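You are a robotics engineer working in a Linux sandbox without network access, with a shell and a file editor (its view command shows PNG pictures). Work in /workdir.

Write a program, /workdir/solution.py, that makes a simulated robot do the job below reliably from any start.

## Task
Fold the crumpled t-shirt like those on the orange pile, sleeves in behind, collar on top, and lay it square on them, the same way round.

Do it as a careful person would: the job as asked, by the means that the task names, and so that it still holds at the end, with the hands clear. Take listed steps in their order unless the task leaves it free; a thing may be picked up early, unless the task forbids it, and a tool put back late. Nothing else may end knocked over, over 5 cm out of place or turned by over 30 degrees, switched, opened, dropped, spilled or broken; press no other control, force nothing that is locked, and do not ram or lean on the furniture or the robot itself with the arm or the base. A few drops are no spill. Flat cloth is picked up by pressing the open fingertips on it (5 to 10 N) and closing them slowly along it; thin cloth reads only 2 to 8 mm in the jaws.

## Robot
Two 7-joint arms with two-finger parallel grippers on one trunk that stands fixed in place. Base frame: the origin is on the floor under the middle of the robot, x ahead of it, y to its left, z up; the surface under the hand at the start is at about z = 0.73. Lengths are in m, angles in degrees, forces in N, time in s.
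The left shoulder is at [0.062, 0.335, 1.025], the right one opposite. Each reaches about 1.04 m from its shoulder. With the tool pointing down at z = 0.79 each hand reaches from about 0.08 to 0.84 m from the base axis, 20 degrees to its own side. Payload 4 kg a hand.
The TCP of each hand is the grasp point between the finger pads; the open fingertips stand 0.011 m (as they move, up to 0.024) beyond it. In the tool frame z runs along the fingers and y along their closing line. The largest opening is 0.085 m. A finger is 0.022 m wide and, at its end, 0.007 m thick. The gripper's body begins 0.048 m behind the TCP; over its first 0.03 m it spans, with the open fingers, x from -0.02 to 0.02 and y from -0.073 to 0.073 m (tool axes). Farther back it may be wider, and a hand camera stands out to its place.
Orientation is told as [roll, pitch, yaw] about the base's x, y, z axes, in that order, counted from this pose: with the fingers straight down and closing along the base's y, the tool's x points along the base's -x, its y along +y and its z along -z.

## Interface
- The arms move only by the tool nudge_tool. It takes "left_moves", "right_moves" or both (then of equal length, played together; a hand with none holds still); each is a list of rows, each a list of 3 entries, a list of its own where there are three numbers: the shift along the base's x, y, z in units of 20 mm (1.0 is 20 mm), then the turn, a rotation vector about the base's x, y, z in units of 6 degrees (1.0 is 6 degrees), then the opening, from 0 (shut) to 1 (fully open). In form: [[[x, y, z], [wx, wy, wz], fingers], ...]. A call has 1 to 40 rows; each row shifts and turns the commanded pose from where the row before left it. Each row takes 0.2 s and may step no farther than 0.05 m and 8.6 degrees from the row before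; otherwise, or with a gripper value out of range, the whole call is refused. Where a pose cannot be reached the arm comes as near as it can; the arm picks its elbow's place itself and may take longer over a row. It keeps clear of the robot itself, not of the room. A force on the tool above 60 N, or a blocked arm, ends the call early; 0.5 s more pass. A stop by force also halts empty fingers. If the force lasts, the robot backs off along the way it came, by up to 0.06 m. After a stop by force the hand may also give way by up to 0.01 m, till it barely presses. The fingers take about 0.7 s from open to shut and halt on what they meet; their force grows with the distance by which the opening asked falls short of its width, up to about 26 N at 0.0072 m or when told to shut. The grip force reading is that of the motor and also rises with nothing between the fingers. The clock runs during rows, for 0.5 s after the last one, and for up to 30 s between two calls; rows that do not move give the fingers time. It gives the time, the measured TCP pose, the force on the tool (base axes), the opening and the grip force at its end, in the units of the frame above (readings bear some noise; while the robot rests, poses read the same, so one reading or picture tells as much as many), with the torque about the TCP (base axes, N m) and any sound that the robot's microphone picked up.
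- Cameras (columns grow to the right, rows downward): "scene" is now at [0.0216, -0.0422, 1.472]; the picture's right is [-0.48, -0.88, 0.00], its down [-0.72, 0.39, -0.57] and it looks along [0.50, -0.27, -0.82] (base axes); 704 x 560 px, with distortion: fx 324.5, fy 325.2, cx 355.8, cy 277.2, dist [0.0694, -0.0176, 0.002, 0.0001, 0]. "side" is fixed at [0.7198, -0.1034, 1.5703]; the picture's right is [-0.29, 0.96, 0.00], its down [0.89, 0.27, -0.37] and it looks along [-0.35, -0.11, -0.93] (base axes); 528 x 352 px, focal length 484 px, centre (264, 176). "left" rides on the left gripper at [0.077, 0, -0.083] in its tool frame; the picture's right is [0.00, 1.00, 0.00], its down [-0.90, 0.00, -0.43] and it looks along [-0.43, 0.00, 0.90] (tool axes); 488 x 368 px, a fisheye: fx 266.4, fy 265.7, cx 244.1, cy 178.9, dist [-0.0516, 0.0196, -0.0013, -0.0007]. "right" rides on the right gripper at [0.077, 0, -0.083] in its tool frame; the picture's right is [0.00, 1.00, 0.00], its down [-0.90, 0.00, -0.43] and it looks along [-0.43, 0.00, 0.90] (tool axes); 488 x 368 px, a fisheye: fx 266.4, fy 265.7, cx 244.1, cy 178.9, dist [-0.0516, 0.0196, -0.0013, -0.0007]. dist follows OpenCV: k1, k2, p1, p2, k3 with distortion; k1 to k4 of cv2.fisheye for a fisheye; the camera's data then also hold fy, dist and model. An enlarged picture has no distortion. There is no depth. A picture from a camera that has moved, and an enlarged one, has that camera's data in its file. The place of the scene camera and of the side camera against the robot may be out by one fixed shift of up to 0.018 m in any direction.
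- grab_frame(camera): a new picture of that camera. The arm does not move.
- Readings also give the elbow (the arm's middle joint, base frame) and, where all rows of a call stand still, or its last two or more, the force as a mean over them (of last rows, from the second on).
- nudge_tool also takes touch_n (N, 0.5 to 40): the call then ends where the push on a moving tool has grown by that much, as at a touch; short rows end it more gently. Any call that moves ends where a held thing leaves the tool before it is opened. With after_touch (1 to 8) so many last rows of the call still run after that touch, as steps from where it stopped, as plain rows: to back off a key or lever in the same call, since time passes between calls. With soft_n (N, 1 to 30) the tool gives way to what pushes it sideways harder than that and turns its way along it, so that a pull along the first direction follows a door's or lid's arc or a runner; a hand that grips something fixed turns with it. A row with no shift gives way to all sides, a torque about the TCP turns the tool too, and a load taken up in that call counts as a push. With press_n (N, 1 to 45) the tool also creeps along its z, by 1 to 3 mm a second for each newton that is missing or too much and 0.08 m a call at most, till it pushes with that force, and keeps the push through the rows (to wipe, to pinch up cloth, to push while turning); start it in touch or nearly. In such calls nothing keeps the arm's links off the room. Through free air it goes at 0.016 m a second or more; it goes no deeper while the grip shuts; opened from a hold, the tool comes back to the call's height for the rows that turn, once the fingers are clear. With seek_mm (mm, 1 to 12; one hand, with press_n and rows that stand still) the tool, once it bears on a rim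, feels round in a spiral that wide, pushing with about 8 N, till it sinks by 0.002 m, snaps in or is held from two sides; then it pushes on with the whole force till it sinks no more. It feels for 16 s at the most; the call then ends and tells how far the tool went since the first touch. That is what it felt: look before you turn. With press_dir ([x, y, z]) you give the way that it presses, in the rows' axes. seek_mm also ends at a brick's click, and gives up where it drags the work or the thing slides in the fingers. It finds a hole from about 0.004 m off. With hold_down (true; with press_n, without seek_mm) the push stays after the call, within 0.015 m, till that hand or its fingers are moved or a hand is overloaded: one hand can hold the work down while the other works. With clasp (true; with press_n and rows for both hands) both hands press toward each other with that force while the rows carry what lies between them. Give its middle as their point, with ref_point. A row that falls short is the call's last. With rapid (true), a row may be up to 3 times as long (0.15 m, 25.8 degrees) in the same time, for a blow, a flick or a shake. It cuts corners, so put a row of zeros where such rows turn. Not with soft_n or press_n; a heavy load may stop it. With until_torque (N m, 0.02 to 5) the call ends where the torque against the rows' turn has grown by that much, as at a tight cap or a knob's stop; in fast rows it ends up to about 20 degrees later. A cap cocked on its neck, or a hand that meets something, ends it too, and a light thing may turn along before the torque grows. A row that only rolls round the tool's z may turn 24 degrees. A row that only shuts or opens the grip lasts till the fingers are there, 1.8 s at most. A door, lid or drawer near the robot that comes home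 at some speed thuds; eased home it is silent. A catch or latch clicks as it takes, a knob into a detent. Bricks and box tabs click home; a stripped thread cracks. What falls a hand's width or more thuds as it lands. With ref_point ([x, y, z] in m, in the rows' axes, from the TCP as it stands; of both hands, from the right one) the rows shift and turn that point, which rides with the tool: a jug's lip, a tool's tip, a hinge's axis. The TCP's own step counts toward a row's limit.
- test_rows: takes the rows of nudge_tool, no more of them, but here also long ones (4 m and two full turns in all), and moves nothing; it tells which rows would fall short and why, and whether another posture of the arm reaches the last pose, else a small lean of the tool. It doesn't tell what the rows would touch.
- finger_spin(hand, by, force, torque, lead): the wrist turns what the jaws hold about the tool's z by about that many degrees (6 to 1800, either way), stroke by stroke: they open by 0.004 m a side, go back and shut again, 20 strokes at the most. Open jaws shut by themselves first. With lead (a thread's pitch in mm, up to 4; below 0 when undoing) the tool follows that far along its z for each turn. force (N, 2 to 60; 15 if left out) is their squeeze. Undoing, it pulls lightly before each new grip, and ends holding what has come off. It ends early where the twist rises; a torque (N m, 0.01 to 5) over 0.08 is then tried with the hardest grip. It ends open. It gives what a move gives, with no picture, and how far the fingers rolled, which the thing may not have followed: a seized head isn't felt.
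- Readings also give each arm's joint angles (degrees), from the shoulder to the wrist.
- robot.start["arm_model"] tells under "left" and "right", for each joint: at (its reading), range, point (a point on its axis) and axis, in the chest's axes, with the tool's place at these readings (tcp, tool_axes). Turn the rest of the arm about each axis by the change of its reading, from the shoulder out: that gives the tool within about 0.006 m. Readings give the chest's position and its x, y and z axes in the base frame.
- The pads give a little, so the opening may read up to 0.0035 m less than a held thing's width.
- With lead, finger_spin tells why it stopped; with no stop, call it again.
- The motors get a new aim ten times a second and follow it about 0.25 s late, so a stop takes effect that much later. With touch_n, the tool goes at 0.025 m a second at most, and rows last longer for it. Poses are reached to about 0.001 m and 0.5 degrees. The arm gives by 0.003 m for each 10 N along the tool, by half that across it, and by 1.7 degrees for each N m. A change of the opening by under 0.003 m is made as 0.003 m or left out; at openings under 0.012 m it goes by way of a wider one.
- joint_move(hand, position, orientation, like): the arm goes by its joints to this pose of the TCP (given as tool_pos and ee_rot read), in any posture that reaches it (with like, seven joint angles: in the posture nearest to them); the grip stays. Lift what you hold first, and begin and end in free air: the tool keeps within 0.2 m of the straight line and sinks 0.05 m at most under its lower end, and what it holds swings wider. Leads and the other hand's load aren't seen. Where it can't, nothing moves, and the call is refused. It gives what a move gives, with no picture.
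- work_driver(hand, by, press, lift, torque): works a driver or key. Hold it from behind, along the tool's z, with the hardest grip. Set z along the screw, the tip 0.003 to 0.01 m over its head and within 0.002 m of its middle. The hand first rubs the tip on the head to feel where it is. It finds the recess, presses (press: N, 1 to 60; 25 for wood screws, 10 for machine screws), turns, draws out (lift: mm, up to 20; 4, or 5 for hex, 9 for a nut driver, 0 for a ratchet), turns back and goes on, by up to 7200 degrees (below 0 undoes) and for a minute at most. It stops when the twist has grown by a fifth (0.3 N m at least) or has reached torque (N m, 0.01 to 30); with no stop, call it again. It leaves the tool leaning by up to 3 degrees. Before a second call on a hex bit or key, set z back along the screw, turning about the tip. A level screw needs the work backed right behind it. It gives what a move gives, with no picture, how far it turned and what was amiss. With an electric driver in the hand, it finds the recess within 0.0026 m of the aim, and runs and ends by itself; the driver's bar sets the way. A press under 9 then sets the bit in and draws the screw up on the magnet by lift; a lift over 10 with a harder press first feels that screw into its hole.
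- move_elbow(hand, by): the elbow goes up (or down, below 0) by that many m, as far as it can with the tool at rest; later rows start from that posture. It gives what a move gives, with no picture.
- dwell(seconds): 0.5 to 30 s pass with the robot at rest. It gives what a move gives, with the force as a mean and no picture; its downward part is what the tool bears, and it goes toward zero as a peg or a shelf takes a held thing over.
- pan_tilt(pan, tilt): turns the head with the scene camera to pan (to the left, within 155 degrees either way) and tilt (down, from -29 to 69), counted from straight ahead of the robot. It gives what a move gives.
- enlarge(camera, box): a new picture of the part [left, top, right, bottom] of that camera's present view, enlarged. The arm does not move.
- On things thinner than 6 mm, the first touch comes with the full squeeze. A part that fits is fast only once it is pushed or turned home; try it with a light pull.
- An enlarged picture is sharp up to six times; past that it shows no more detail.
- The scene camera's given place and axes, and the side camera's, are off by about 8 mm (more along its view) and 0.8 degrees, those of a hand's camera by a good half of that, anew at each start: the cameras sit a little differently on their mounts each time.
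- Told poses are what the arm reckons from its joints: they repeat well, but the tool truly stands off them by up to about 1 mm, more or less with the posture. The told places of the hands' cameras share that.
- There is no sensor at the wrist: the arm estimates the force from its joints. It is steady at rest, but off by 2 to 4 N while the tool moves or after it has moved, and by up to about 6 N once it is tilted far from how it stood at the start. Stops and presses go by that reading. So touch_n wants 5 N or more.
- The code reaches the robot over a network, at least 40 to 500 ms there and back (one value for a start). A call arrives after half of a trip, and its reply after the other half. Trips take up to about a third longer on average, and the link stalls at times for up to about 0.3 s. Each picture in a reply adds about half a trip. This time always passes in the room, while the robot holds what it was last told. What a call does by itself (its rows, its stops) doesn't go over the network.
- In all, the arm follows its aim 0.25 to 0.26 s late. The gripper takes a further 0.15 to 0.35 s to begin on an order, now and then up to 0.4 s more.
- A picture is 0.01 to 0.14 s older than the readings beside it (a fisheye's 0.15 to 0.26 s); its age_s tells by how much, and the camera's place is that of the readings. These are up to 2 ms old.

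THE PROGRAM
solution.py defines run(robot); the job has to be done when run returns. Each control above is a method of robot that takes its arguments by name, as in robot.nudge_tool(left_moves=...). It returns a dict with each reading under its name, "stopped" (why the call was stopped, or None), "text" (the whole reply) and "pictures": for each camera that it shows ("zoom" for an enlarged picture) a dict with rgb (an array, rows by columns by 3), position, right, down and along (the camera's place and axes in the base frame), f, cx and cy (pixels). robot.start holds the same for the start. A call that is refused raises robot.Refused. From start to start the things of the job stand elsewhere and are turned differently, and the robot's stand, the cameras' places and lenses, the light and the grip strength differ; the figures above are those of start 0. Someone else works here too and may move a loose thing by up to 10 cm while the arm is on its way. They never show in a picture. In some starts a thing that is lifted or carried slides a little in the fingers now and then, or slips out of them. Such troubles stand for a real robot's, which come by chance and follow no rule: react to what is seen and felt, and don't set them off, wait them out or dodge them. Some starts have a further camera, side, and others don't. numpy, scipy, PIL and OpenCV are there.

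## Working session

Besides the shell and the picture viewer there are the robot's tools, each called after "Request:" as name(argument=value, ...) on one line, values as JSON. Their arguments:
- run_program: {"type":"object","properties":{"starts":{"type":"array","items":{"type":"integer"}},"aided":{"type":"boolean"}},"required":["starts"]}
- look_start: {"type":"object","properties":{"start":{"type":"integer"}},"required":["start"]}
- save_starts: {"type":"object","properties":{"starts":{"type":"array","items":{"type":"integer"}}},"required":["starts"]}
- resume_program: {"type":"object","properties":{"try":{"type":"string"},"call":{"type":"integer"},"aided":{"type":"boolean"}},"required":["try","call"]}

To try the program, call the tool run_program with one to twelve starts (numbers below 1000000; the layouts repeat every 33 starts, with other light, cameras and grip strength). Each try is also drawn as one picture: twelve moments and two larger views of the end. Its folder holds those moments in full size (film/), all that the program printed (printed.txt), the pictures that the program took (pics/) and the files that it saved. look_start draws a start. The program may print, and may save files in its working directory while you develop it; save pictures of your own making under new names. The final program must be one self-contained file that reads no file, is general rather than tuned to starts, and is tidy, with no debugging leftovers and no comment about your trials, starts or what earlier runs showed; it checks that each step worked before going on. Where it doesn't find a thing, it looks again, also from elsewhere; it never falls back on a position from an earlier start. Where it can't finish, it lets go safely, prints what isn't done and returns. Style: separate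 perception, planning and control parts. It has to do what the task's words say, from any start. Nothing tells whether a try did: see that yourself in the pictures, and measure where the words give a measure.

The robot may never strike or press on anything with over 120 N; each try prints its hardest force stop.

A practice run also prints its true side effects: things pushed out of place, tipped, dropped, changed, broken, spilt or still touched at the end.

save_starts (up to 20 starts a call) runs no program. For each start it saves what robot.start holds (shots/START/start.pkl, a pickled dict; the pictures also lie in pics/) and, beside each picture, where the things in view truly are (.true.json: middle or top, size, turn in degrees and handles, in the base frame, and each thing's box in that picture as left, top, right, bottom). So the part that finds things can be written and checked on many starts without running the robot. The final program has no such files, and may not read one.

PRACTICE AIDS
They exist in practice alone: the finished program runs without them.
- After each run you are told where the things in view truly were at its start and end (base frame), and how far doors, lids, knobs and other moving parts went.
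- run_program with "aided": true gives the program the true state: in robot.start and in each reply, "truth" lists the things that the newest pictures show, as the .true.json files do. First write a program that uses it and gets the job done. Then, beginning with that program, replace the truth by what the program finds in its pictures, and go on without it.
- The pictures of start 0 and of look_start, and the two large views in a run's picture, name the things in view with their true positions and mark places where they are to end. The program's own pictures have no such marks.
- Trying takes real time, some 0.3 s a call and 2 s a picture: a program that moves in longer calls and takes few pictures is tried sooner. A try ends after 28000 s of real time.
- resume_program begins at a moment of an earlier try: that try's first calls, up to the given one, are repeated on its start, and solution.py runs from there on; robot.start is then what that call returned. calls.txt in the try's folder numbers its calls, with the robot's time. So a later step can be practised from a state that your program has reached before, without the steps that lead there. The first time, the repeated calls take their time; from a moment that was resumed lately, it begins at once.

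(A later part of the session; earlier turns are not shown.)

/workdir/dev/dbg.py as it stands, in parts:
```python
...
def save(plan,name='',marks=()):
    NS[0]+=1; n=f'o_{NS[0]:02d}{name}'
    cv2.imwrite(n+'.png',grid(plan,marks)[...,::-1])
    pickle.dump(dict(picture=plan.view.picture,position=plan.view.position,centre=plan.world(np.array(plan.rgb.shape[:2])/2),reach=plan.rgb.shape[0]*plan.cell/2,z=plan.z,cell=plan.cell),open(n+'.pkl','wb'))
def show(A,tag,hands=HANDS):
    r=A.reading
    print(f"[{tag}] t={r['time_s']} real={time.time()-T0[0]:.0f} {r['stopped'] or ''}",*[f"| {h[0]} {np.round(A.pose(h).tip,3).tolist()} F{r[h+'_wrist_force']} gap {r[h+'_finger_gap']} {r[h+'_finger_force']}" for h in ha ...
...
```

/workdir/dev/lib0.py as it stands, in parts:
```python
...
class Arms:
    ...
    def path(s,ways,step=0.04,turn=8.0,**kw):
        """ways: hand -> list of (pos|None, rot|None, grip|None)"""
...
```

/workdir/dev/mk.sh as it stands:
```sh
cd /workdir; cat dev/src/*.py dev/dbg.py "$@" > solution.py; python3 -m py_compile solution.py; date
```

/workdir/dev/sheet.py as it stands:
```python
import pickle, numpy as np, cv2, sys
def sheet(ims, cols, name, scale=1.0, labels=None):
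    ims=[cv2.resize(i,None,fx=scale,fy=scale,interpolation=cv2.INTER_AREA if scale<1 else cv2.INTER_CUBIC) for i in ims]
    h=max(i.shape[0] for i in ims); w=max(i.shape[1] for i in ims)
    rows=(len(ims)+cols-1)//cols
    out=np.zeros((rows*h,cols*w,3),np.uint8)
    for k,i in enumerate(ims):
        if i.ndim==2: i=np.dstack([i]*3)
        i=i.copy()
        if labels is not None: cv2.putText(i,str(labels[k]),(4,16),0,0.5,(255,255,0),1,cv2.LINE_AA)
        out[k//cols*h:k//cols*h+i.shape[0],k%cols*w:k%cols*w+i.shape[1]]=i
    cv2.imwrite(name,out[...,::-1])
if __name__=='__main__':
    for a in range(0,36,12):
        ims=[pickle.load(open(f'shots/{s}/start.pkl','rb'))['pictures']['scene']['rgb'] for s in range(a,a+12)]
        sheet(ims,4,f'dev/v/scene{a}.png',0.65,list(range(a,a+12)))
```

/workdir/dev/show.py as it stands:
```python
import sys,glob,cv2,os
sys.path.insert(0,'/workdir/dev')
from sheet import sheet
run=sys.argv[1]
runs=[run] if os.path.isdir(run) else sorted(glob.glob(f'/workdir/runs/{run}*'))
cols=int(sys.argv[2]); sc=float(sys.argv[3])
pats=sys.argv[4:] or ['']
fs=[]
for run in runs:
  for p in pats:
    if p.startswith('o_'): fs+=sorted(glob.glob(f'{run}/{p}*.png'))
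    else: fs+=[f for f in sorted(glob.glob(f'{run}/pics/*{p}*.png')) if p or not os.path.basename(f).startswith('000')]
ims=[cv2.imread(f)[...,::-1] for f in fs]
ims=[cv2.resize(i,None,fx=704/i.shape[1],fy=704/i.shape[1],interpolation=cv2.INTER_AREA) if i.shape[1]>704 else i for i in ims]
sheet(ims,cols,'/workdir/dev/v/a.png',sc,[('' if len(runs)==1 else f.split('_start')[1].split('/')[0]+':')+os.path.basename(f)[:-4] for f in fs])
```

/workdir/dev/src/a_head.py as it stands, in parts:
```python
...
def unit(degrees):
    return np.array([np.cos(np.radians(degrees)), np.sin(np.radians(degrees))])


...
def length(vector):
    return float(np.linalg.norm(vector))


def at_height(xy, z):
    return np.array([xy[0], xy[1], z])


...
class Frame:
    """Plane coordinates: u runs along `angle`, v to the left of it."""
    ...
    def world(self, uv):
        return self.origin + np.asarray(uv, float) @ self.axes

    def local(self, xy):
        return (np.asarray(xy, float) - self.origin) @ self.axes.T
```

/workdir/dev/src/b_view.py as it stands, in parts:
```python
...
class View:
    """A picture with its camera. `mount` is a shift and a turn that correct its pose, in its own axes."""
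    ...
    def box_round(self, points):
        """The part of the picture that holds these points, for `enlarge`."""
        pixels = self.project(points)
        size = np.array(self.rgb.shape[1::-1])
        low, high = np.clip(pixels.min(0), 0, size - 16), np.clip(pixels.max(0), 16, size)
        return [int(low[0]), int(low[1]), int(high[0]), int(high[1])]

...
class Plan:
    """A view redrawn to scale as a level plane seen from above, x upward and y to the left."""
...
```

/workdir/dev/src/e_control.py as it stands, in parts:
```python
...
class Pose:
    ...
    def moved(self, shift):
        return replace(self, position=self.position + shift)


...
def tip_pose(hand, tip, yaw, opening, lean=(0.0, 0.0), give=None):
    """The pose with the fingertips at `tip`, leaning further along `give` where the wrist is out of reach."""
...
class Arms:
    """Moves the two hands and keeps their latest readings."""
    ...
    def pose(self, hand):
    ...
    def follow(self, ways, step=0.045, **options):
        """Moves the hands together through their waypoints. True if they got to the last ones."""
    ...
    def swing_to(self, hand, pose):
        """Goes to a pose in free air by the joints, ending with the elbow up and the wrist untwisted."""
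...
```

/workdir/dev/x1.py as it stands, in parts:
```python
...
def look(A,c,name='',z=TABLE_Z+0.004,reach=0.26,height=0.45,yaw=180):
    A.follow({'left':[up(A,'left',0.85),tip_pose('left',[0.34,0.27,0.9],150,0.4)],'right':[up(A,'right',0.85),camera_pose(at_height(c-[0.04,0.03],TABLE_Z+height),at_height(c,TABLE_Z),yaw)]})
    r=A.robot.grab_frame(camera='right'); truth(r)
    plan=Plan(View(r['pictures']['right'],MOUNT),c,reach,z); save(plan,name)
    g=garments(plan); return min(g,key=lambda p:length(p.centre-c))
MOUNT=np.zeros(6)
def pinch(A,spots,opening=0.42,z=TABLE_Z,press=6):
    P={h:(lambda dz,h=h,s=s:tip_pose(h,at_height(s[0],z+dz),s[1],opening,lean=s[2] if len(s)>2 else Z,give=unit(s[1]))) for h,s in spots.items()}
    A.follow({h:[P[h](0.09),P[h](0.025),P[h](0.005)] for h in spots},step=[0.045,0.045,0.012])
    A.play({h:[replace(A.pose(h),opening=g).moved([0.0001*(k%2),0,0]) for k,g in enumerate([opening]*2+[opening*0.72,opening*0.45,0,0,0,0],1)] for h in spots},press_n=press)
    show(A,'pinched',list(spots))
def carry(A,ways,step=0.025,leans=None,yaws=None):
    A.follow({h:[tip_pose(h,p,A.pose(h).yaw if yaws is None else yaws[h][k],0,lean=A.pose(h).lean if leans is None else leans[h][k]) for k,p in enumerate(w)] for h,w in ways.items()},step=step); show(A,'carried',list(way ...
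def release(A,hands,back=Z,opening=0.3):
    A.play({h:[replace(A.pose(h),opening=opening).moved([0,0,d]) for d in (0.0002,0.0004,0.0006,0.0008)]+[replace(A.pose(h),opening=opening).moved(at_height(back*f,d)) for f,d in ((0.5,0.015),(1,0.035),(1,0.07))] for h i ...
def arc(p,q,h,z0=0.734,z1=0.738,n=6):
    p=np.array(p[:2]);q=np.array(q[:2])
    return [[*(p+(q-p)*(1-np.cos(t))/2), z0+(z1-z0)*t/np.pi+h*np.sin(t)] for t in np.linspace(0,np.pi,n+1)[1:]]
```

```bash
cd /workdir && cat > dev/e2.py <<'E'
def zoom(A,c,name,z=0.735,reach=0.2,marks=()):
    v=View(A.robot.grab_frame(camera='right')['pictures']['right'],MOUNT)
    pic=A.robot.enlarge(camera='right',box=v.box_round([at_height(c+[a,b],z) for a in(-reach,reach) for b in (-reach,reach)]))['pictures']['zoom']
    save(Plan(View(pic,MOUNT),c,reach,z,0.0006),name,marks)
def run(robot):
    A=Arms(robot); c=np.array([0.57,0.05])
    print(A.swing_to('right',tip_pose('right',[0.45,-0.15,1.0],185,1)))
    look(A,c,'a',height=0.42); zoom(A,c,'z',reach=0.21); show(A,'a')
E
sh dev/mk.sh dev/x1.py dev/e2.py
```

```text
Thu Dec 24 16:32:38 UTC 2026
```

Request:
resume_program(try="012_start0", call=105, aided=true)

```text
start 0: the program ran to its end; ended at 233 s after 5 calls; force stops 0; side effects: none; picture: runs/014_start0/film.png
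truly, at the start (base frame, m): crumpled t-shirt middle [0.604, -0.153, 0.75], its own corners (two of the hem, then the upper outer ends) [[0.652, -0.257, 0.732], [0.564, -0.174, 0.731], [0.611, -0.087, 0.731], [0.682, -0.17, 0.737]], the middle of its top edge [0.62, -0.197, 0.742], 27% lying open; folded orange t-shirt middle [0.61, -0.436, 0.78], turned -90.0 degrees; folded orange t-shirt middle [0.615, -0.432, 0.76], turned -89.0 degrees; red peg middle [0.52, 0.287, 0.774], turned -90.0 degrees; red peg middle [0.56, 0.287, 0.774], turned -90.0 degrees; folded orange t-shirt middle [0.608, -0.44, 0.74], turned -91.0 degrees; red peg middle [0.6, 0.287, 0.774], turned -90.0 degrees; red peg middle [0.64, 0.287, 0.774], turned -90.0 degrees; red peg middle [0.68, 0.287, 0.774], turned -90.0 degrees; red peg middle [0.72, 0.287, 0.774], turned -90.0 degrees
truly, at the end (base frame, m): crumpled t-shirt middle [0.577, 0.064, 0.737], its own corners (two of the hem, then the upper outer ends) [[0.406, -0.039, 0.746], [0.423, 0.062, 0.744], [0.645, 0.079, 0.735], [0.623, 0.06, 0.758]], the middle of its top edge [0.734, 0.085, 0.732], 59% lying open; red peg middle [0.52, 0.287, 0.774], turned -90.0 degrees; red peg middle [0.56, 0.287, 0.774], turned -90.0 degrees; red peg middle [0.6, 0.287, 0.774], turned -90.0 degrees; red peg middle [0.64, 0.287, 0.774], turned -90.0 degrees; red peg middle [0.68, 0.287, 0.774], turned -90.0 degrees; red peg middle [0.72, 0.287, 0.774], turned -90.0 degrees
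True
   truth [[0.406, -0.039, 0.746], [0.423, 0.062, 0.744], [0.645, 0.079, 0.735], [0.623, 0.06, 0.758]] [0.734, 0.085, 0.732] top 0.761 open 0.59
[a] t=232.0 real=122  | l [0.341, 0.268, 0.9] F[-0.1, -1.9, -1.1] gap 0.0338 0.1 | r [0.487, 0.029, 1.026] F[-1.9, 0.7, 2.5] gap 0.0851 0.0
```

```bash
cd /workdir; python3 dev/show.py 014 2 1 o_; cat runs/014_start0/calls.txt | tail -6
```

```text
105 224.0 s grab_frame
106 228.8 s joint_move
107 232.0 s nudge_tool
108 232.3 s grab_frame
109 232.7 s grab_frame
110 233.0 s enlarge
```

View /workdir/dev/v/a.png

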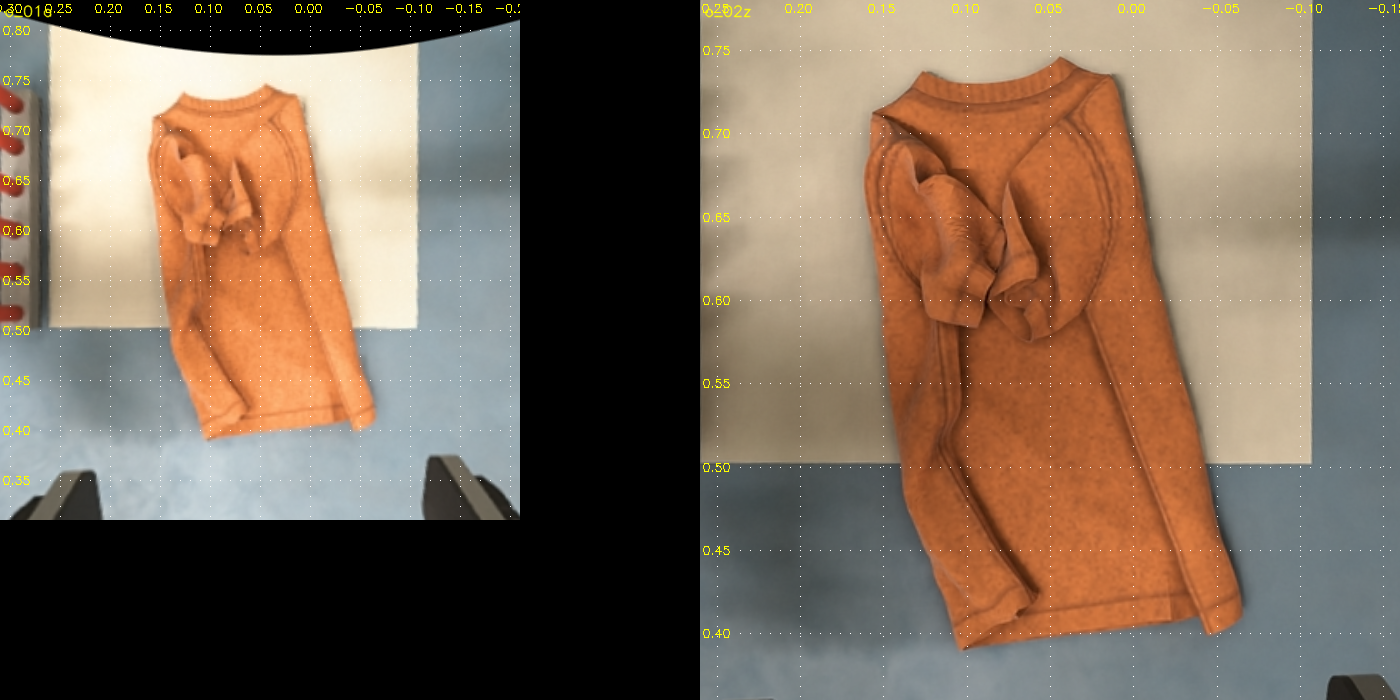

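```bash
cd /workdir && cat >> dev/x1.py <<'E'
def zoom(A,c,name,z=0.735,reach=0.2,marks=()):
    v=View(A.robot.grab_frame(camera='right')['pictures']['right'],MOUNT)
    pic=A.robot.enlarge(camera='right',box=v.box_round([at_height(c+[a,b],z) for a in(-reach,reach) for b in (-reach,reach)]))['pictures']['zoom']
    save(Plan(View(pic,MOUNT),c,reach,z,0.0006),name,marks)
def side(A,p,r=0.14,cam='scene'):
    v=View(A.robot.grab_frame(camera=cam)['pictures'][cam])
    A.robot.enlarge(camera=cam,box=v.box_round([np.array(p)+[a,b,c] for a in(-r,r) for b in (-r,r) for c in (-r/2,r/2)]))
E
cat > dev/e2.py <<'E'
def run(robot):
    A=Arms(robot); c=np.array([0.57,0.05])
    F=Frame(np.array([0.402,0.022]),10.5); V=unit(100.5)
    pinch(A,{'left':(F.world([0.014,0.052]),280.5,-15*V),'right':(F.world([0.014,-0.058]),100.5,15*V)})
    print(A.reading['left_joint angles'],A.reading['right_joint angles'])
    carry(A,{h:arc(F.world([0.014,v]),F.world([0.315,v]),0.10,z1=0.752,n=8) for h,v in (('left',0.052),('right',-0.058))})
    side(A,[0.65,0.07,0.75])
    release(A,['left','right'])
    A.follow({'left':[A.pose('left').moved([-0.05,0.1,0.08])],'right':[A.pose('right').moved([-0.05,-0.1,0.08])]})
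    c=F.world([0.26,0])
    g=look(A,c,'a',height=0.36); zoom(A,c,'z',reach=0.15,z=0.745); show(A,'a')
    q=F.local(g.points); print(q.min(0),q.max(0))
E
sh dev/mk.sh dev/x1.py dev/e2.py
```

```text
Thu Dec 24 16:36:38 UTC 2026
```

Request:
resume_program(try="014_start0", call=110, aided=true)

```text
start 0: the program ran to its end; ended at 264 s after 11 calls; force stops 0; side effects: none; picture: runs/015_start0/film.png
truly, at the start (base frame, m): crumpled t-shirt middle [0.604, -0.153, 0.75], its own corners (two of the hem, then the upper outer ends) [[0.652, -0.257, 0.732], [0.564, -0.174, 0.731], [0.611, -0.087, 0.731], [0.682, -0.17, 0.737]], the middle of its top edge [0.62, -0.197, 0.742], 27% lying open; folded orange t-shirt middle [0.61, -0.436, 0.78], turned -90.0 degrees; folded orange t-shirt middle [0.615, -0.432, 0.76], turned -89.0 degrees; red peg middle [0.52, 0.287, 0.774], turned -90.0 degrees; red peg middle [0.56, 0.287, 0.774], turned -90.0 degrees; folded orange t-shirt middle [0.608, -0.44, 0.74], turned -91.0 degrees; red peg middle [0.6, 0.287, 0.774], turned -90.0 degrees; red peg middle [0.64, 0.287, 0.774], turned -90.0 degrees; red peg middle [0.68, 0.287, 0.774], turned -90.0 degrees; red peg middle [0.72, 0.287, 0.774], turned -90.0 degrees
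truly, at the end (base frame, m): crumpled t-shirt middle [0.646, 0.073, 0.743], its own corners (two of the hem, then the upper outer ends) [[0.761, 0.033, 0.742], [0.718, 0.117, 0.735], [0.641, 0.076, 0.735], [0.637, 0.062, 0.751]], the middle of its top edge [0.729, 0.087, 0.732], 30% lying open; red peg middle [0.52, 0.287, 0.774], turned -90.0 degrees; red peg middle [0.56, 0.287, 0.774], turned -90.0 degrees; red peg middle [0.6, 0.287, 0.774], turned -90.0 degrees; red peg middle [0.64, 0.287, 0.774], turned -90.0 degrees; red peg middle [0.68, 0.287, 0.774], turned -90.0 degrees; red peg middle [0.72, 0.287, 0.774], turned -90.0 degrees
[pinched] t=247.3 real=60  | l [0.408, 0.075, 0.735] F[2.0, 1.1, 6.0] gap 0.0068 3.8 | r [0.427, -0.032, 0.735] F[0.0, 2.3, 6.3] gap 0.0068 17.0
[9.8, 41.9, -24.2, 120.9, 24.0, 10.5, -151.0] [29.2, 42.8, 0.3, 108.8, -33.2, 27.1, -79.2]
[carried] t=252.1 real=88  | l [0.7, 0.131, 0.748] F[-0.8, -0.9, 1.5] gap 0.003 25.7 | r [0.72, 0.022, 0.749] F[-0.9, 1.8, 1.4] gap 0.0065 16.5
   truth [[0.761, 0.033, 0.742], [0.718, 0.117, 0.735], [0.641, 0.076, 0.735], [0.637, 0.062, 0.751]] [0.729, 0.087, 0.732] top 0.766 open 0.3
[a] t=262.9 real=113  | l [0.339, 0.27, 0.9] F[2.1, -0.6, 0.4] gap 0.0346 0.0 | r [0.576, 0.049, 0.965] F[0.2, 0.7, 1.8] gap 0.0851 0.1
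[ 0.16678119 -0.08917972] [0.35620666 0.09451488]
```

```bash
cd /workdir; python3 dev/show.py 015 3 0.9 o_ zoom; cat runs/015_start0/calls.txt | tail -3
```

```text
119 263.1 s grab_frame
120 263.6 s grab_frame
121 264.0 s enlarge
```

View /workdir/dev/v/a.png

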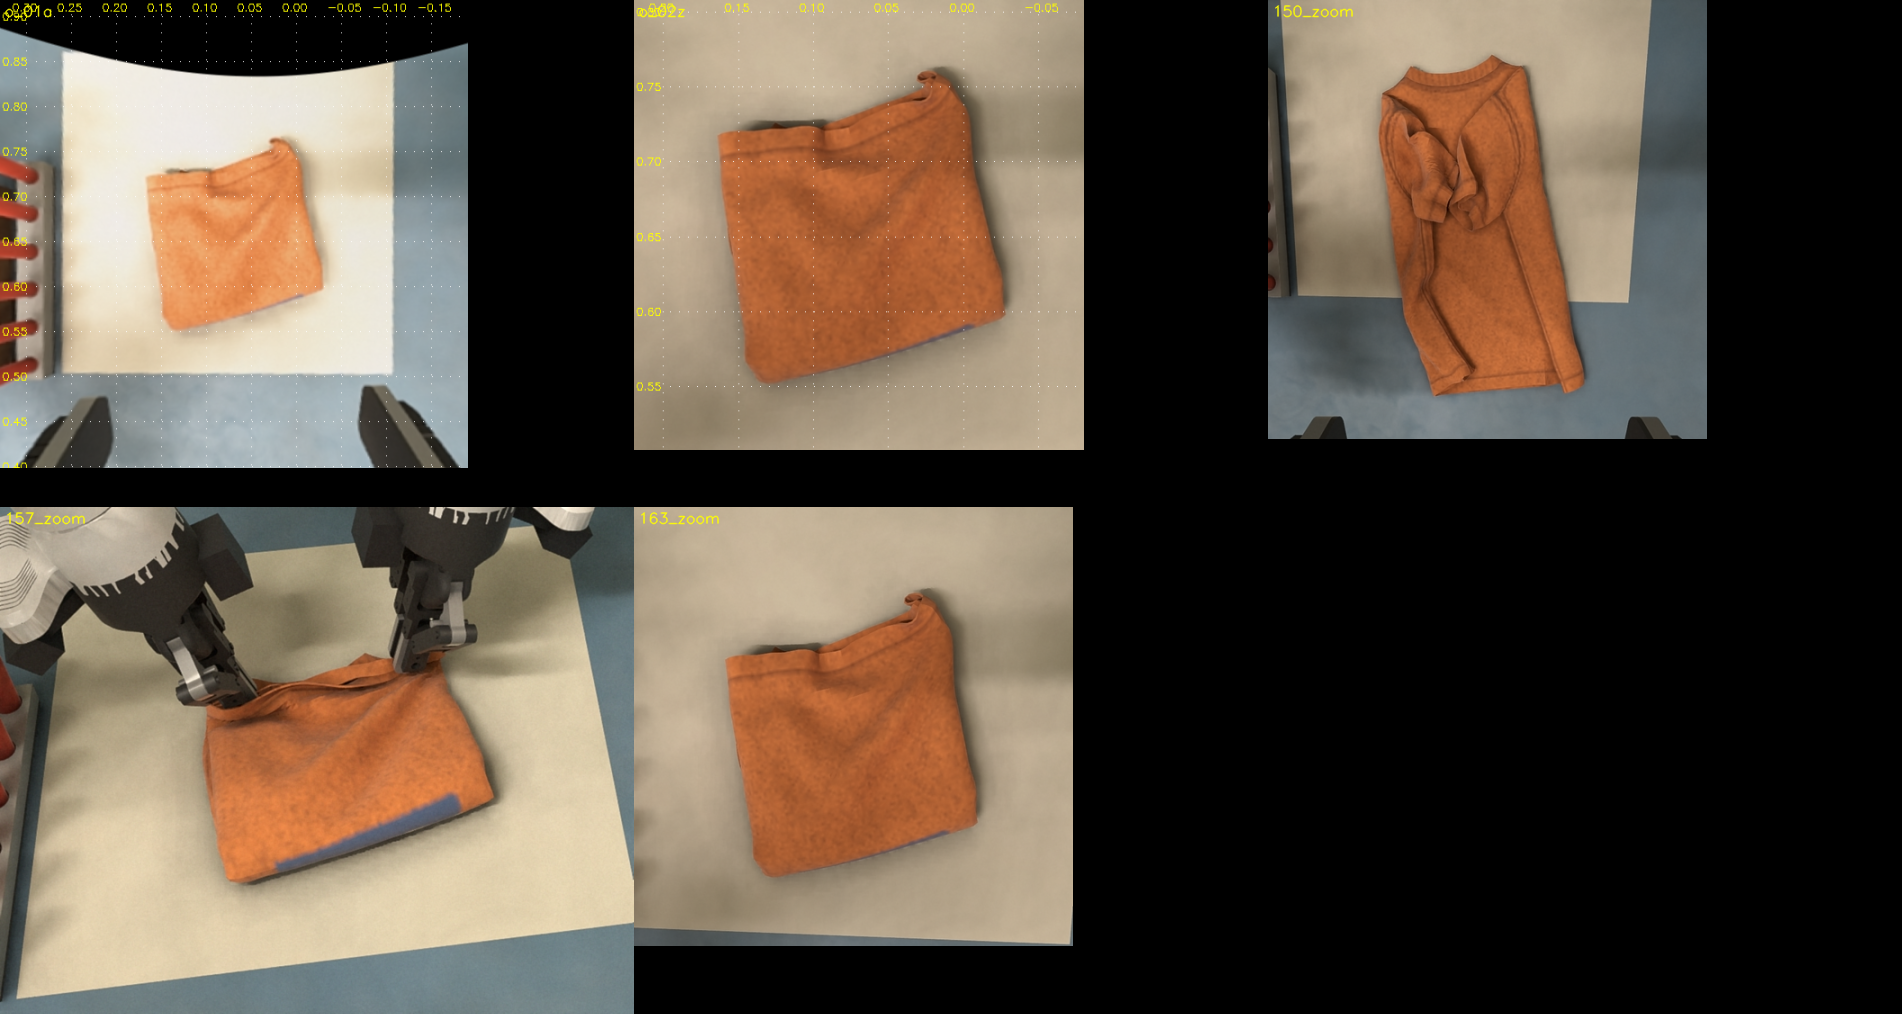

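```bash
cd /workdir && cat > dev/e2.py <<'E'
def run(robot):
    A=Arms(robot)
    F=Frame(np.array([0.574,0.056]),13); U=unit(13)
    pinch(A,{'right':(F.world([0.010,0]),103)},opening=0.55)
    side(A,[0.62,0.07,0.75])
    W=lambda u,z:at_height(F.world([u,0]),z)
    carry(A,{'right':[W(0.02,0.78),W(0.06,0.85),W(0.12,0.90),W(0.14,0.95)]},step=0.03)
    side(A,W(0.14,0.87))
    P=Frame(np.array([0.61,-0.436]),0); Q=lambda u,z:at_height(P.world([u,0]),z)
    carry(A,{'right':[Q(0.09,1.01)]},yaws={'right':[270]},leans={'right':[Z]},step=0.03)
    A.robot.pan_tilt(pan=-28,tilt=48)
    side(A,Q(0.09,0.88)); side(A,Q(0.09,0.88),cam='side')
    L=[a*unit(0) for a in (0,8,16,22,25,25)]
    carry(A,{'right':[Q(0.095,0.955),Q(0.05,0.935),Q(0.0,0.90),Q(-0.04,0.86),Q(-0.066,0.825),Q(-0.078,0.80)]},leans={'right':L},step=0.02)
    side(A,Q(0.0,0.81))
    release(A,['right'],back=np.array([-0.03,0]),opening=0.45)
    c=P.origin
    g=look(A,c,'a',height=0.40,z=0.805); zoom(A,c,'z',reach=0.15,z=0.805); show(A,'a')
    side(A,Q(0.0,0.81))
E
sh dev/mk.sh dev/x1.py dev/e2.py
```

```text
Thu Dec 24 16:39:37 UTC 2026
```

Request:
resume_program(try="015_start0", call=121, aided=true)

```text
start 0: the program ran to its end; ended at 302 s after 23 calls; force stops 0; side effects: none; picture: runs/016_start0/film.png
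truly, at the start (base frame, m): crumpled t-shirt middle [0.604, -0.153, 0.75], its own corners (two of the hem, then the upper outer ends) [[0.652, -0.257, 0.732], [0.564, -0.174, 0.731], [0.611, -0.087, 0.731], [0.682, -0.17, 0.737]], the middle of its top edge [0.62, -0.197, 0.742], 27% lying open; folded orange t-shirt middle [0.61, -0.436, 0.78], turned -90.0 degrees; folded orange t-shirt middle [0.615, -0.432, 0.76], turned -89.0 degrees; red peg middle [0.52, 0.287, 0.774], turned -90.0 degrees; red peg middle [0.56, 0.287, 0.774], turned -90.0 degrees; folded orange t-shirt middle [0.608, -0.44, 0.74], turned -91.0 degrees; red peg middle [0.6, 0.287, 0.774], turned -90.0 degrees; red peg middle [0.64, 0.287, 0.774], turned -90.0 degrees; red peg middle [0.68, 0.287, 0.774], turned -90.0 degrees; red peg middle [0.72, 0.287, 0.774], turned -90.0 degrees
truly, at the end (base frame, m): crumpled t-shirt middle [0.607, -0.429, 0.807], its own corners (two of the hem, then the upper outer ends) [[0.666, -0.384, 0.794], [0.678, -0.498, 0.796], [0.709, -0.435, 0.782], [0.569, -0.425, 0.799]], the middle of its top edge [0.676, -0.443, 0.792], 29% lying open; red peg middle [0.52, 0.287, 0.774], turned -90.0 degrees; folded orange t-shirt middle [0.61, -0.436, 0.78], turned -90.0 degrees; red peg middle [0.56, 0.287, 0.774], turned -90.0 degrees; folded orange t-shirt middle [0.615, -0.432, 0.76], turned -89.0 degrees; red peg middle [0.6, 0.287, 0.774], turned -90.0 degrees; folded orange t-shirt middle [0.608, -0.44, 0.74], turned -91.0 degrees; red peg middle [0.64, 0.287, 0.774], turned -90.0 degrees; red peg middle [0.68, 0.287, 0.774], turned -90.0 degrees; red peg middle [0.72, 0.287, 0.774], turned -90.0 degrees
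[pinched] t=275.9 real=169  | r [0.584, 0.06, 0.735] F[1.0, 1.5, 5.8] gap 0.0061 12.4
[carried] t=279.5 real=190  | r [0.709, 0.086, 0.946] F[-0.4, 1.5, 1.7] gap 0.0061 12.2
[carried] t=285.6 real=220  | r [0.699, -0.435, 1.012] F[-0.5, 1.3, 1.6] gap 0.0049 26.2
[carried] t=292.9 real=270  | r [0.532, -0.436, 0.801] F[-0.1, 0.8, 4.4] gap 0.0049 25.6
   truth [[0.666, -0.384, 0.794], [0.678, -0.498, 0.796], [0.709, -0.435, 0.782], [0.569, -0.425, 0.799]] [0.676, -0.443, 0.792] top 0.834 open 0.29
[a] t=299.9 real=299  | l [0.34, 0.27, 0.9] F[0.7, -0.3, 0.3] gap 0.0346 0.1 | r [0.528, -0.458, 1.005] F[-1.4, 1.1, 1.9] gap 0.0847 0.1
```

```bash
cd /workdir; ls runs/016_start0/pics | tail -22 | tr '\n' ' '; cat > dev/last.py <<'E'
import sys,glob,cv2,os
sys.path.insert(0,'/workdir/dev')
from sheet import sheet
# last.py run cols scale nlast pattern...
runs=sorted(glob.glob(f'/workdir/runs/{sys.argv[1]}*')); cols=int(sys.argv[2]); sc=float(sys.argv[3]); n=int(sys.argv[4])
fs=[]
for run in runs:
  for p in sys.argv[5:]:
    fs+=sorted(glob.glob(f'{run}/{p}*.png')) if p.startswith('o_') else sorted(glob.glob(f'{run}/pics/*{p}*.png'))[-n:]
ims=[cv2.imread(f)[...,::-1] for f in fs]
ims=[cv2.resize(i,None,fx=500/max(i.shape),fy=500/max(i.shape),interpolation=cv2.INTER_AREA) for i in ims]
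sheet(ims,cols,'/workdir/dev/v/a.png',sc,[('' if len(runs)==1 else f.split('_start')[1].split('/')[0]+':')+os.path.basename(f)[:-4] for f in fs])
E
python3 dev/last.py 016 4 0.95 7 zoom o_02
```

```text
175_scene.json 175_scene.png 176_zoom.json 176_zoom.png 177_side.json 177_side.png 178_zoom.json 178_zoom.png 180_scene.json 180_scene.png 181_zoom.json 181_zoom.png 184_right.json 184_right.png 185_right.json 185_right.png 186_zoom.json 186_zoom.png 187_scene.json 187_scene.png 188_zoom.json 188_zoom.png 
```

View /workdir/dev/v/a.png

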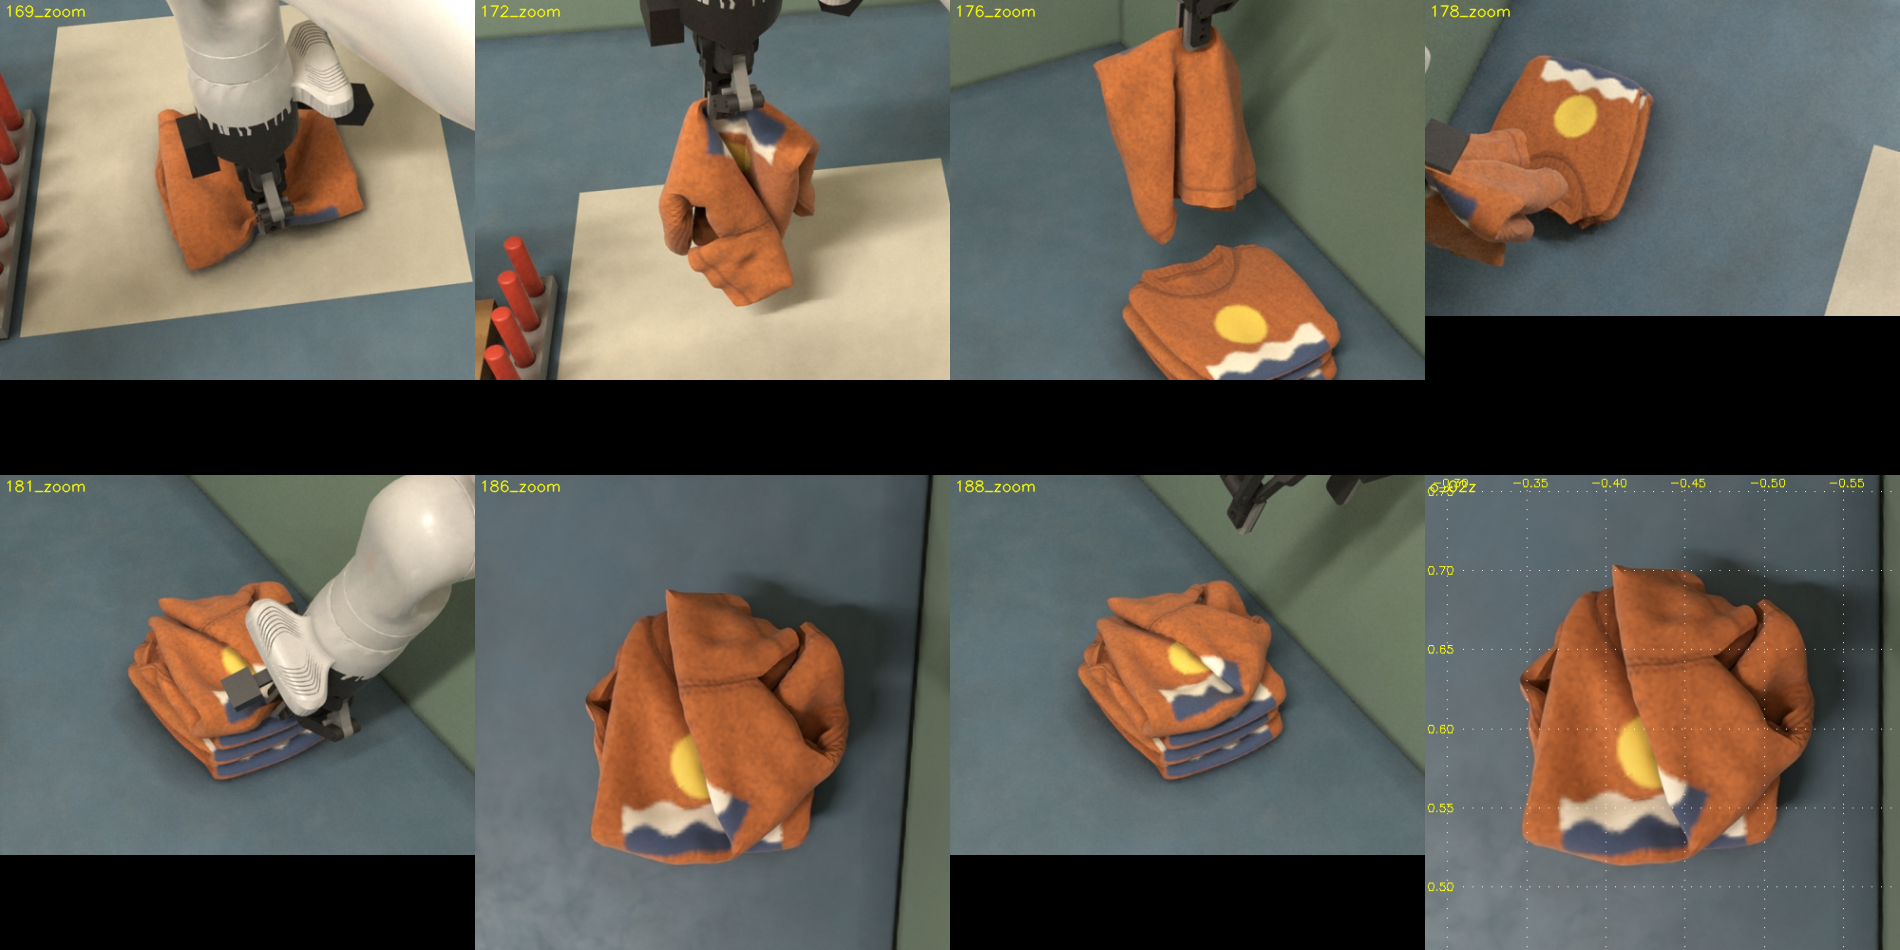

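```bash
cd /workdir && python3 - <<'E'
import json,glob,numpy as np
out=[]
for s in range(33):
    P=None
    for f in glob.glob(f'shots/{s}/pics/*.true.json'):
        d=json.load(open(f)); d=d if isinstance(d,list) else d.get('things',d)
        for t in d:
            if 'folded' in t['name'] and abs(t['centre'][2]-0.78)<0.005: P=t['centre']
    if P is None: print(s,'none'); continue
    sh=np.array([0.062,0.335,1.025])
    out.append((s,P[0],P[1],round(np.linalg.norm(np.array([P[0]-0.075,P[1]+0.065,0.81])-sh),3),round(np.linalg.norm(np.array([P[0]+0.08,P[1]+0.065,0.96])-sh),3)))
for o in sorted(out,key=lambda o:o[3]): print(o,end=' ')
E
cat > dev/e2.py <<'E'
def run(robot):
    A=Arms(robot)
    C=np.array([0.598,-0.027]); h0=13-135; L=0.15
    H0=C-0.02*unit(h0)
    pinch(A,{'right':(H0,h0+270)},opening=0.45)
    side(A,[0.62,0.07,0.75])
    P=Frame(np.array([0.61,-0.436]),0); h1=-137
    H1=P.world([-0.089,-0.0815])-0.022*unit(h1)
    T0=H0-L*unit(h0); T1=H1-L*unit(h1); d=length(T1-T0)
    t=np.linspace(0,1,25)[:,None]
    B=[T0,T0+0.2*d*unit(h0),T1+[0.17,0.2],T1-0.3*d*unit(h1),T1]
    from math import comb
    T=sum(comb(4,k)*(1-t)**(4-k)*t**k*B[k] for k in range(5))
    D=sum(comb(3,k)*(1-t)**(3-k)*t**k*(B[k+1]-B[k]) for k in range(4))
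    hs=np.degrees(np.unwrap(np.arctan2(D[:,1],D[:,0])))
    H=T+L*np.array([unit(h) for h in hs])
    dist=np.linalg.norm(np.maximum(np.abs(P.local(H))-[0.089,0.0815],0),axis=1)
    z=np.interp(dist,[0.02,0.09],[0.82,0.748]); z[-1]=0.803; z[-2]=0.812
    print(np.c_[H,z,hs].round(2)[::3].tolist())
    W=[at_height(a,b) for a,b in zip(H,z)]
    A.robot.pan_tilt(pan=-20,tilt=48)
    for a,b in ((1,12),(12,19),(19,25)):
        carry(A,{'right':W[a:b]},yaws={'right':hs[a:b]+270},leans={'right':[Z]*(b-a)},step=0.03)
        side(A,W[b-1]+[0.06,0.08,0],r=0.16,cam='side')
    release(A,['right'],opening=0.45)
    c=P.origin
    g=look(A,c,'a',height=0.40,z=0.805); zoom(A,c,'z',reach=0.15,z=0.805); show(A,'a')
    side(A,[*c,0.8])
E
sh dev/mk.sh dev/x1.py dev/e2.py
```

```text
(24, 0.56, -0.336, np.float64(0.77), np.float64(0.84)) (19, 0.61, -0.336, np.float64(0.798), np.float64(0.875)) (22, 0.61, -0.336, np.float64(0.798), np.float64(0.875)) (2, 0.56, -0.386, np.float64(0.81), np.float64(0.877)) (13, 0.56, -0.386, np.float64(0.81), np.float64(0.877)) (1, 0.66, -0.336, np.float64(0.829), np.float64(0.912)) (7, 0.66, -0.336, np.float64(0.829), np.float64(0.912)) (10, 0.66, -0.336, np.float64(0.829), np.float64(0.912)) (3, 0.61, -0.386, np.float64(0.837), np.float64(0.91)) (5, 0.61, -0.386, np.float64(0.837), np.float64(0.91)) (9, 0.56, -0.436, np.float64(0.851), np.float64(0.915)) (15, 0.56, -0.436, np.float64(0.851), np.float64(0.915)) (16, 0.56, -0.436, np.float64(0.851), np.float64(0.915)) (18, 0.66, -0.386, np.float64(0.866), np.float64(0.946)) (0, 0.61, -0.436, np.float64(0.877), np.float64(0.947)) (4, 0.61, -0.436, np.float64(0.877), np.float64(0.947)) (30, 0.61, -0.436, np.float64(0.877), np.float64(0.947)) (31, 0.61, -0.436, np.float64(0.877), np.float64(0.947)) (23, 0.56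, -0.486, np.float64(0.893), np.float64(0.954)) (32, 0.56, -0.486, np.float64(0.893), np.float64(0.954)) (11, 0.71, -0.386, np.float64(0.897), np.float64(0.982)) (20, 0.71, -0.386, np.float64(0.897), np.float64(0.982)) (27, 0.71, -0.386, np.float64(0.897), np.float64(0.982)) (12, 0.66, -0.436, np.float64(0.905), np.float64(0.981)) (29, 0.66, -0.436, np.float64(0.905), np.float64(0.981)) (17, 0.61, -0.486, np.float64(0.917), np.float64(0.985)) (25, 0.61, -0.486, np.float64(0.917), np.float64(0.985)) (14, 0.71, -0.436, np.float64(0.934), np.float64(1.016)) (8, 0.56, -0.536, np.float64(0.935), np.float64(0.994)) (21, 0.56, -0.536, np.float64(0.935), np.float64(0.994)) (28, 0.66, -0.486, np.float64(0.944), np.float64(1.018)) (6, 0.66, -0.536, np.float64(0.985), np.float64(1.055)) (26, 0.71, -0.536, np.float64(1.012), np.float64(1.088)) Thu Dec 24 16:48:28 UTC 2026
```

Request:
resume_program(try="015_start0", call=121, aided=false)

```text
start 0: the program ran to its end; ended at 292 s after 21 calls; force stops 0; side effects: none; picture: runs/017_start0/film.png
truly, at the start (base frame, m): crumpled t-shirt middle [0.604, -0.153, 0.75], its own corners (two of the hem, then the upper outer ends) [[0.652, -0.257, 0.732], [0.564, -0.174, 0.731], [0.611, -0.087, 0.731], [0.682, -0.17, 0.737]], the middle of its top edge [0.62, -0.197, 0.742], 27% lying open; folded orange t-shirt middle [0.61, -0.436, 0.78], turned -90.0 degrees; folded orange t-shirt middle [0.615, -0.432, 0.76], turned -89.0 degrees; red peg middle [0.52, 0.287, 0.774], turned -90.0 degrees; red peg middle [0.56, 0.287, 0.774], turned -90.0 degrees; folded orange t-shirt middle [0.608, -0.44, 0.74], turned -91.0 degrees; red peg middle [0.6, 0.287, 0.774], turned -90.0 degrees; red peg middle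 [0.64, 0.287, 0.774], turned -90.0 degrees; red peg middle [0.68, 0.287, 0.774], turned -90.0 degrees; red peg middle [0.72, 0.287, 0.774], turned -90.0 degrees
truly, at the end (base frame, m): crumpled t-shirt middle [0.598, -0.443, 0.802], its own corners (two of the hem, then the upper outer ends) [[0.687, -0.525, 0.793], [0.68, -0.411, 0.796], [0.601, -0.44, 0.795], [0.581, -0.443, 0.814]], the middle of its top edge [0.684, -0.46, 0.788], 30% lying open; red peg middle [0.52, 0.287, 0.774], turned -90.0 degrees; folded orange t-shirt middle [0.588, -0.447, 0.78], turned -92.0 degrees; red peg middle [0.56, 0.287, 0.774], turned -90.0 degrees; folded orange t-shirt middle [0.611, -0.434, 0.76], turned -89.0 degrees; red peg middle [0.6, 0.287, 0.774], turned -90.0 degrees; folded orange t-shirt middle [0.606, -0.441, 0.74], turned -92.0 degrees; red peg middle [0.64, 0.287, 0.774], turned -90.0 degrees; red peg middle [0.68, 0.287, 0.774], turned -90.0 degrees; red peg middle [0.72, 0.287, 0.774], turned -90.0 degrees
[pinched] t=270.4 real=30  | r [0.609, -0.008, 0.737] F[-0.2, 0.4, 6.4] gap 0.0065 19.4
[[0.61, -0.01, 0.75, -122.0], [0.69, -0.09, 0.75, -84.08], [0.74, -0.15, 0.75, -73.3], [0.76, -0.23, 0.75, -73.05], [0.77, -0.31, 0.76, -79.59], [0.74, -0.38, 0.8, -93.0], [0.67, -0.43, 0.82, -111.61], [0.6, -0.46, 0.82, -128.29], [0.54, -0.5, 0.8, -137.0]]
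[carried] t=276.3 real=74  | r [0.766, -0.282, 0.746] F[-0.7, 1.3, 1.0] gap 0.0061 17.4
[carried] t=279.6 real=96  | r [0.675, -0.43, 0.82] F[0.2, 1.2, 1.8] gap 0.0061 17.6
[carried] t=283.0 real=125  | r [0.537, -0.503, 0.802] F[-0.6, 1.0, 3.0] gap 0.0061 17.8
[a] t=289.5 real=154  | l [0.339, 0.27, 0.901] F[1.2, 0.6, 0.9] gap 0.0346 0.1 | r [0.526, -0.458, 1.007] F[-0.6, 1.3, 0.9] gap 0.0851 0.1
```

```bash
cd /workdir; python3 dev/last.py 017 4 0.95 6 zoom o_02
```

```text
(no output)
```

View /workdir/dev/v/a.png

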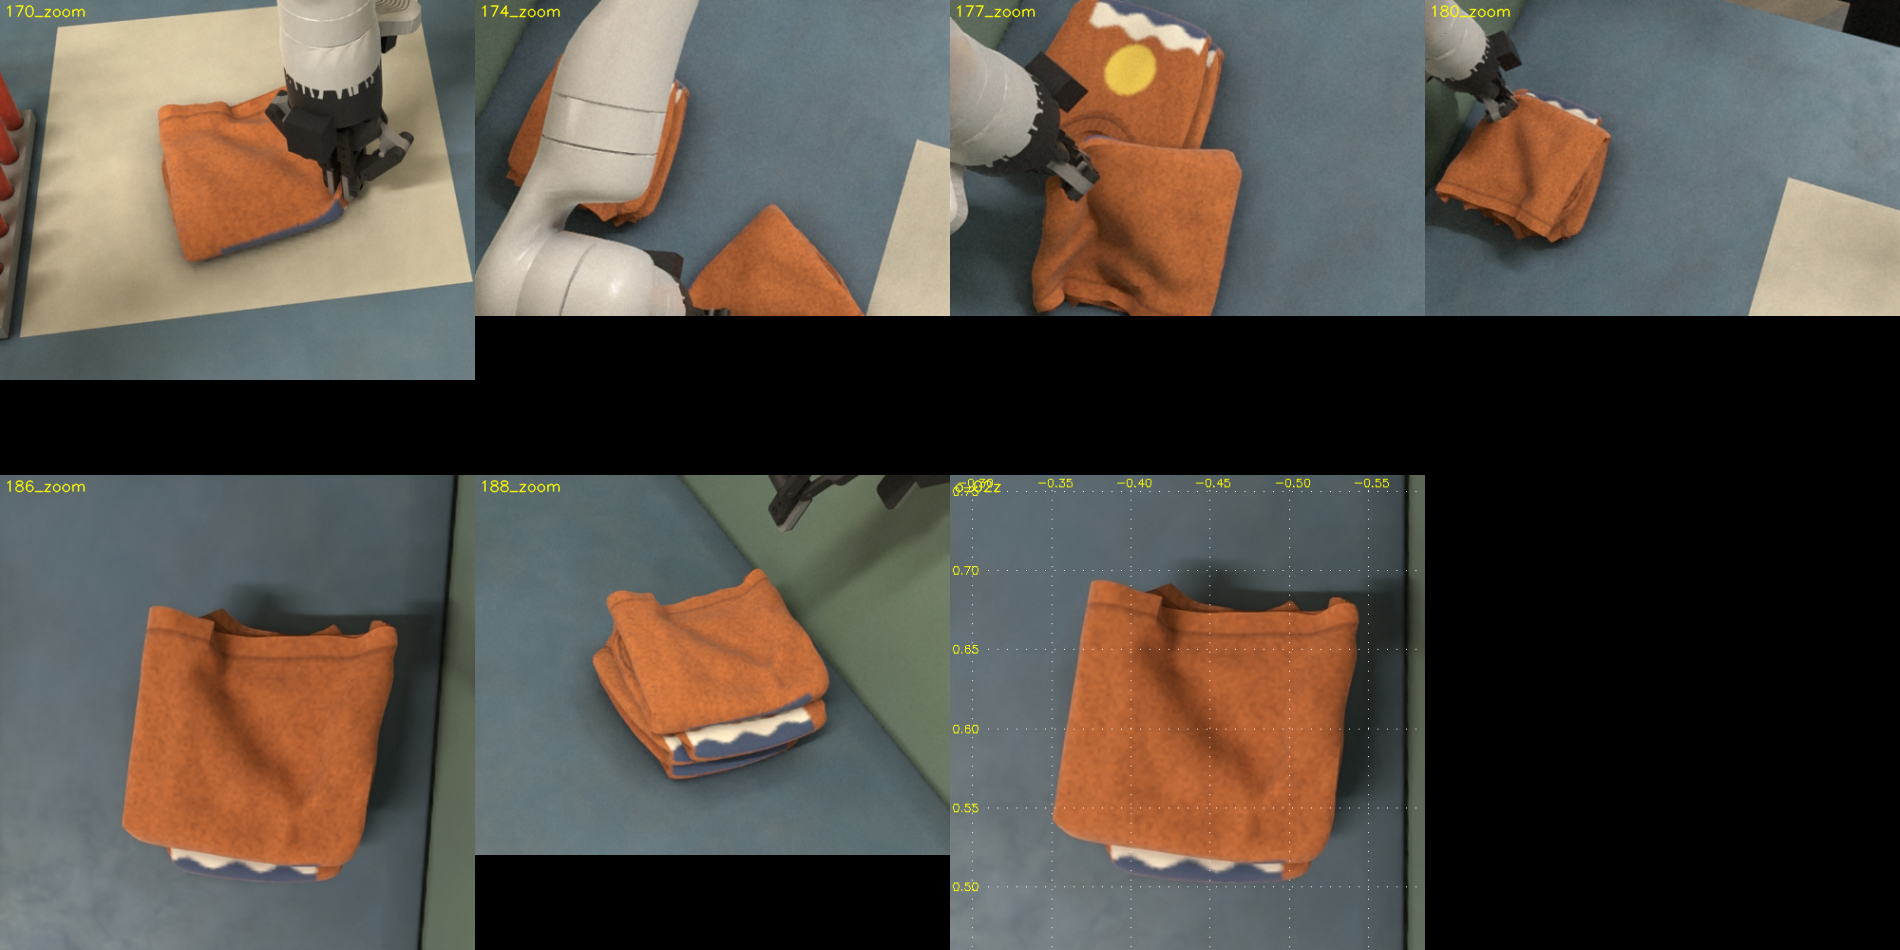

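```bash
cd /workdir
ls runs/017_start0/pics | grep side.png | tail -3; ls runs/006_start0/pics | grep png | tr '\n' ' '; echo; ls runs/007_start0/pics | grep png | tail -12 | tr '\n' ' '; echo; ls runs/009_start0/ runs/010_start0 | grep png | tr '\n' ' '
python3 - <<'E'
import cv2,glob,sys
sys.path.insert(0,'dev')
from sheet import sheet
fs=['runs/017_start0/pics/000_side.png']+sorted(glob.glob('runs/017_start0/pics/*_side.png'))[-3:]
ims=[cv2.resize(cv2.imread(f)[40:240,0:200,::-1],None,fx=2.4,fy=2.4,interpolation=cv2.INTER_CUBIC) for f in fs]
sheet(ims,4,'dev/v/a.png',1,[f[-12:] for f in fs])
E
```

```text
173_side.png
176_side.png
179_side.png
026_zoom.png 030_scene.png 031_zoom.png 032_left.png 034_left.png 037_left.png 039_zoom.png 
041_zoom.png 045_scene.png 046_zoom.png 053_zoom.png 099_o.png 
film.png o_1.png film.png o_1.png [ WARN:0@0.015] global loadsave.cpp:275 findDecoder imread_('runs/017_start0/pics/000_side.png'): can't open/read file: check file path/integrity
Traceback (most recent call last):
  File "<stdin>", line 5, in <module>
TypeError: 'NoneType' object is not subscriptable
```

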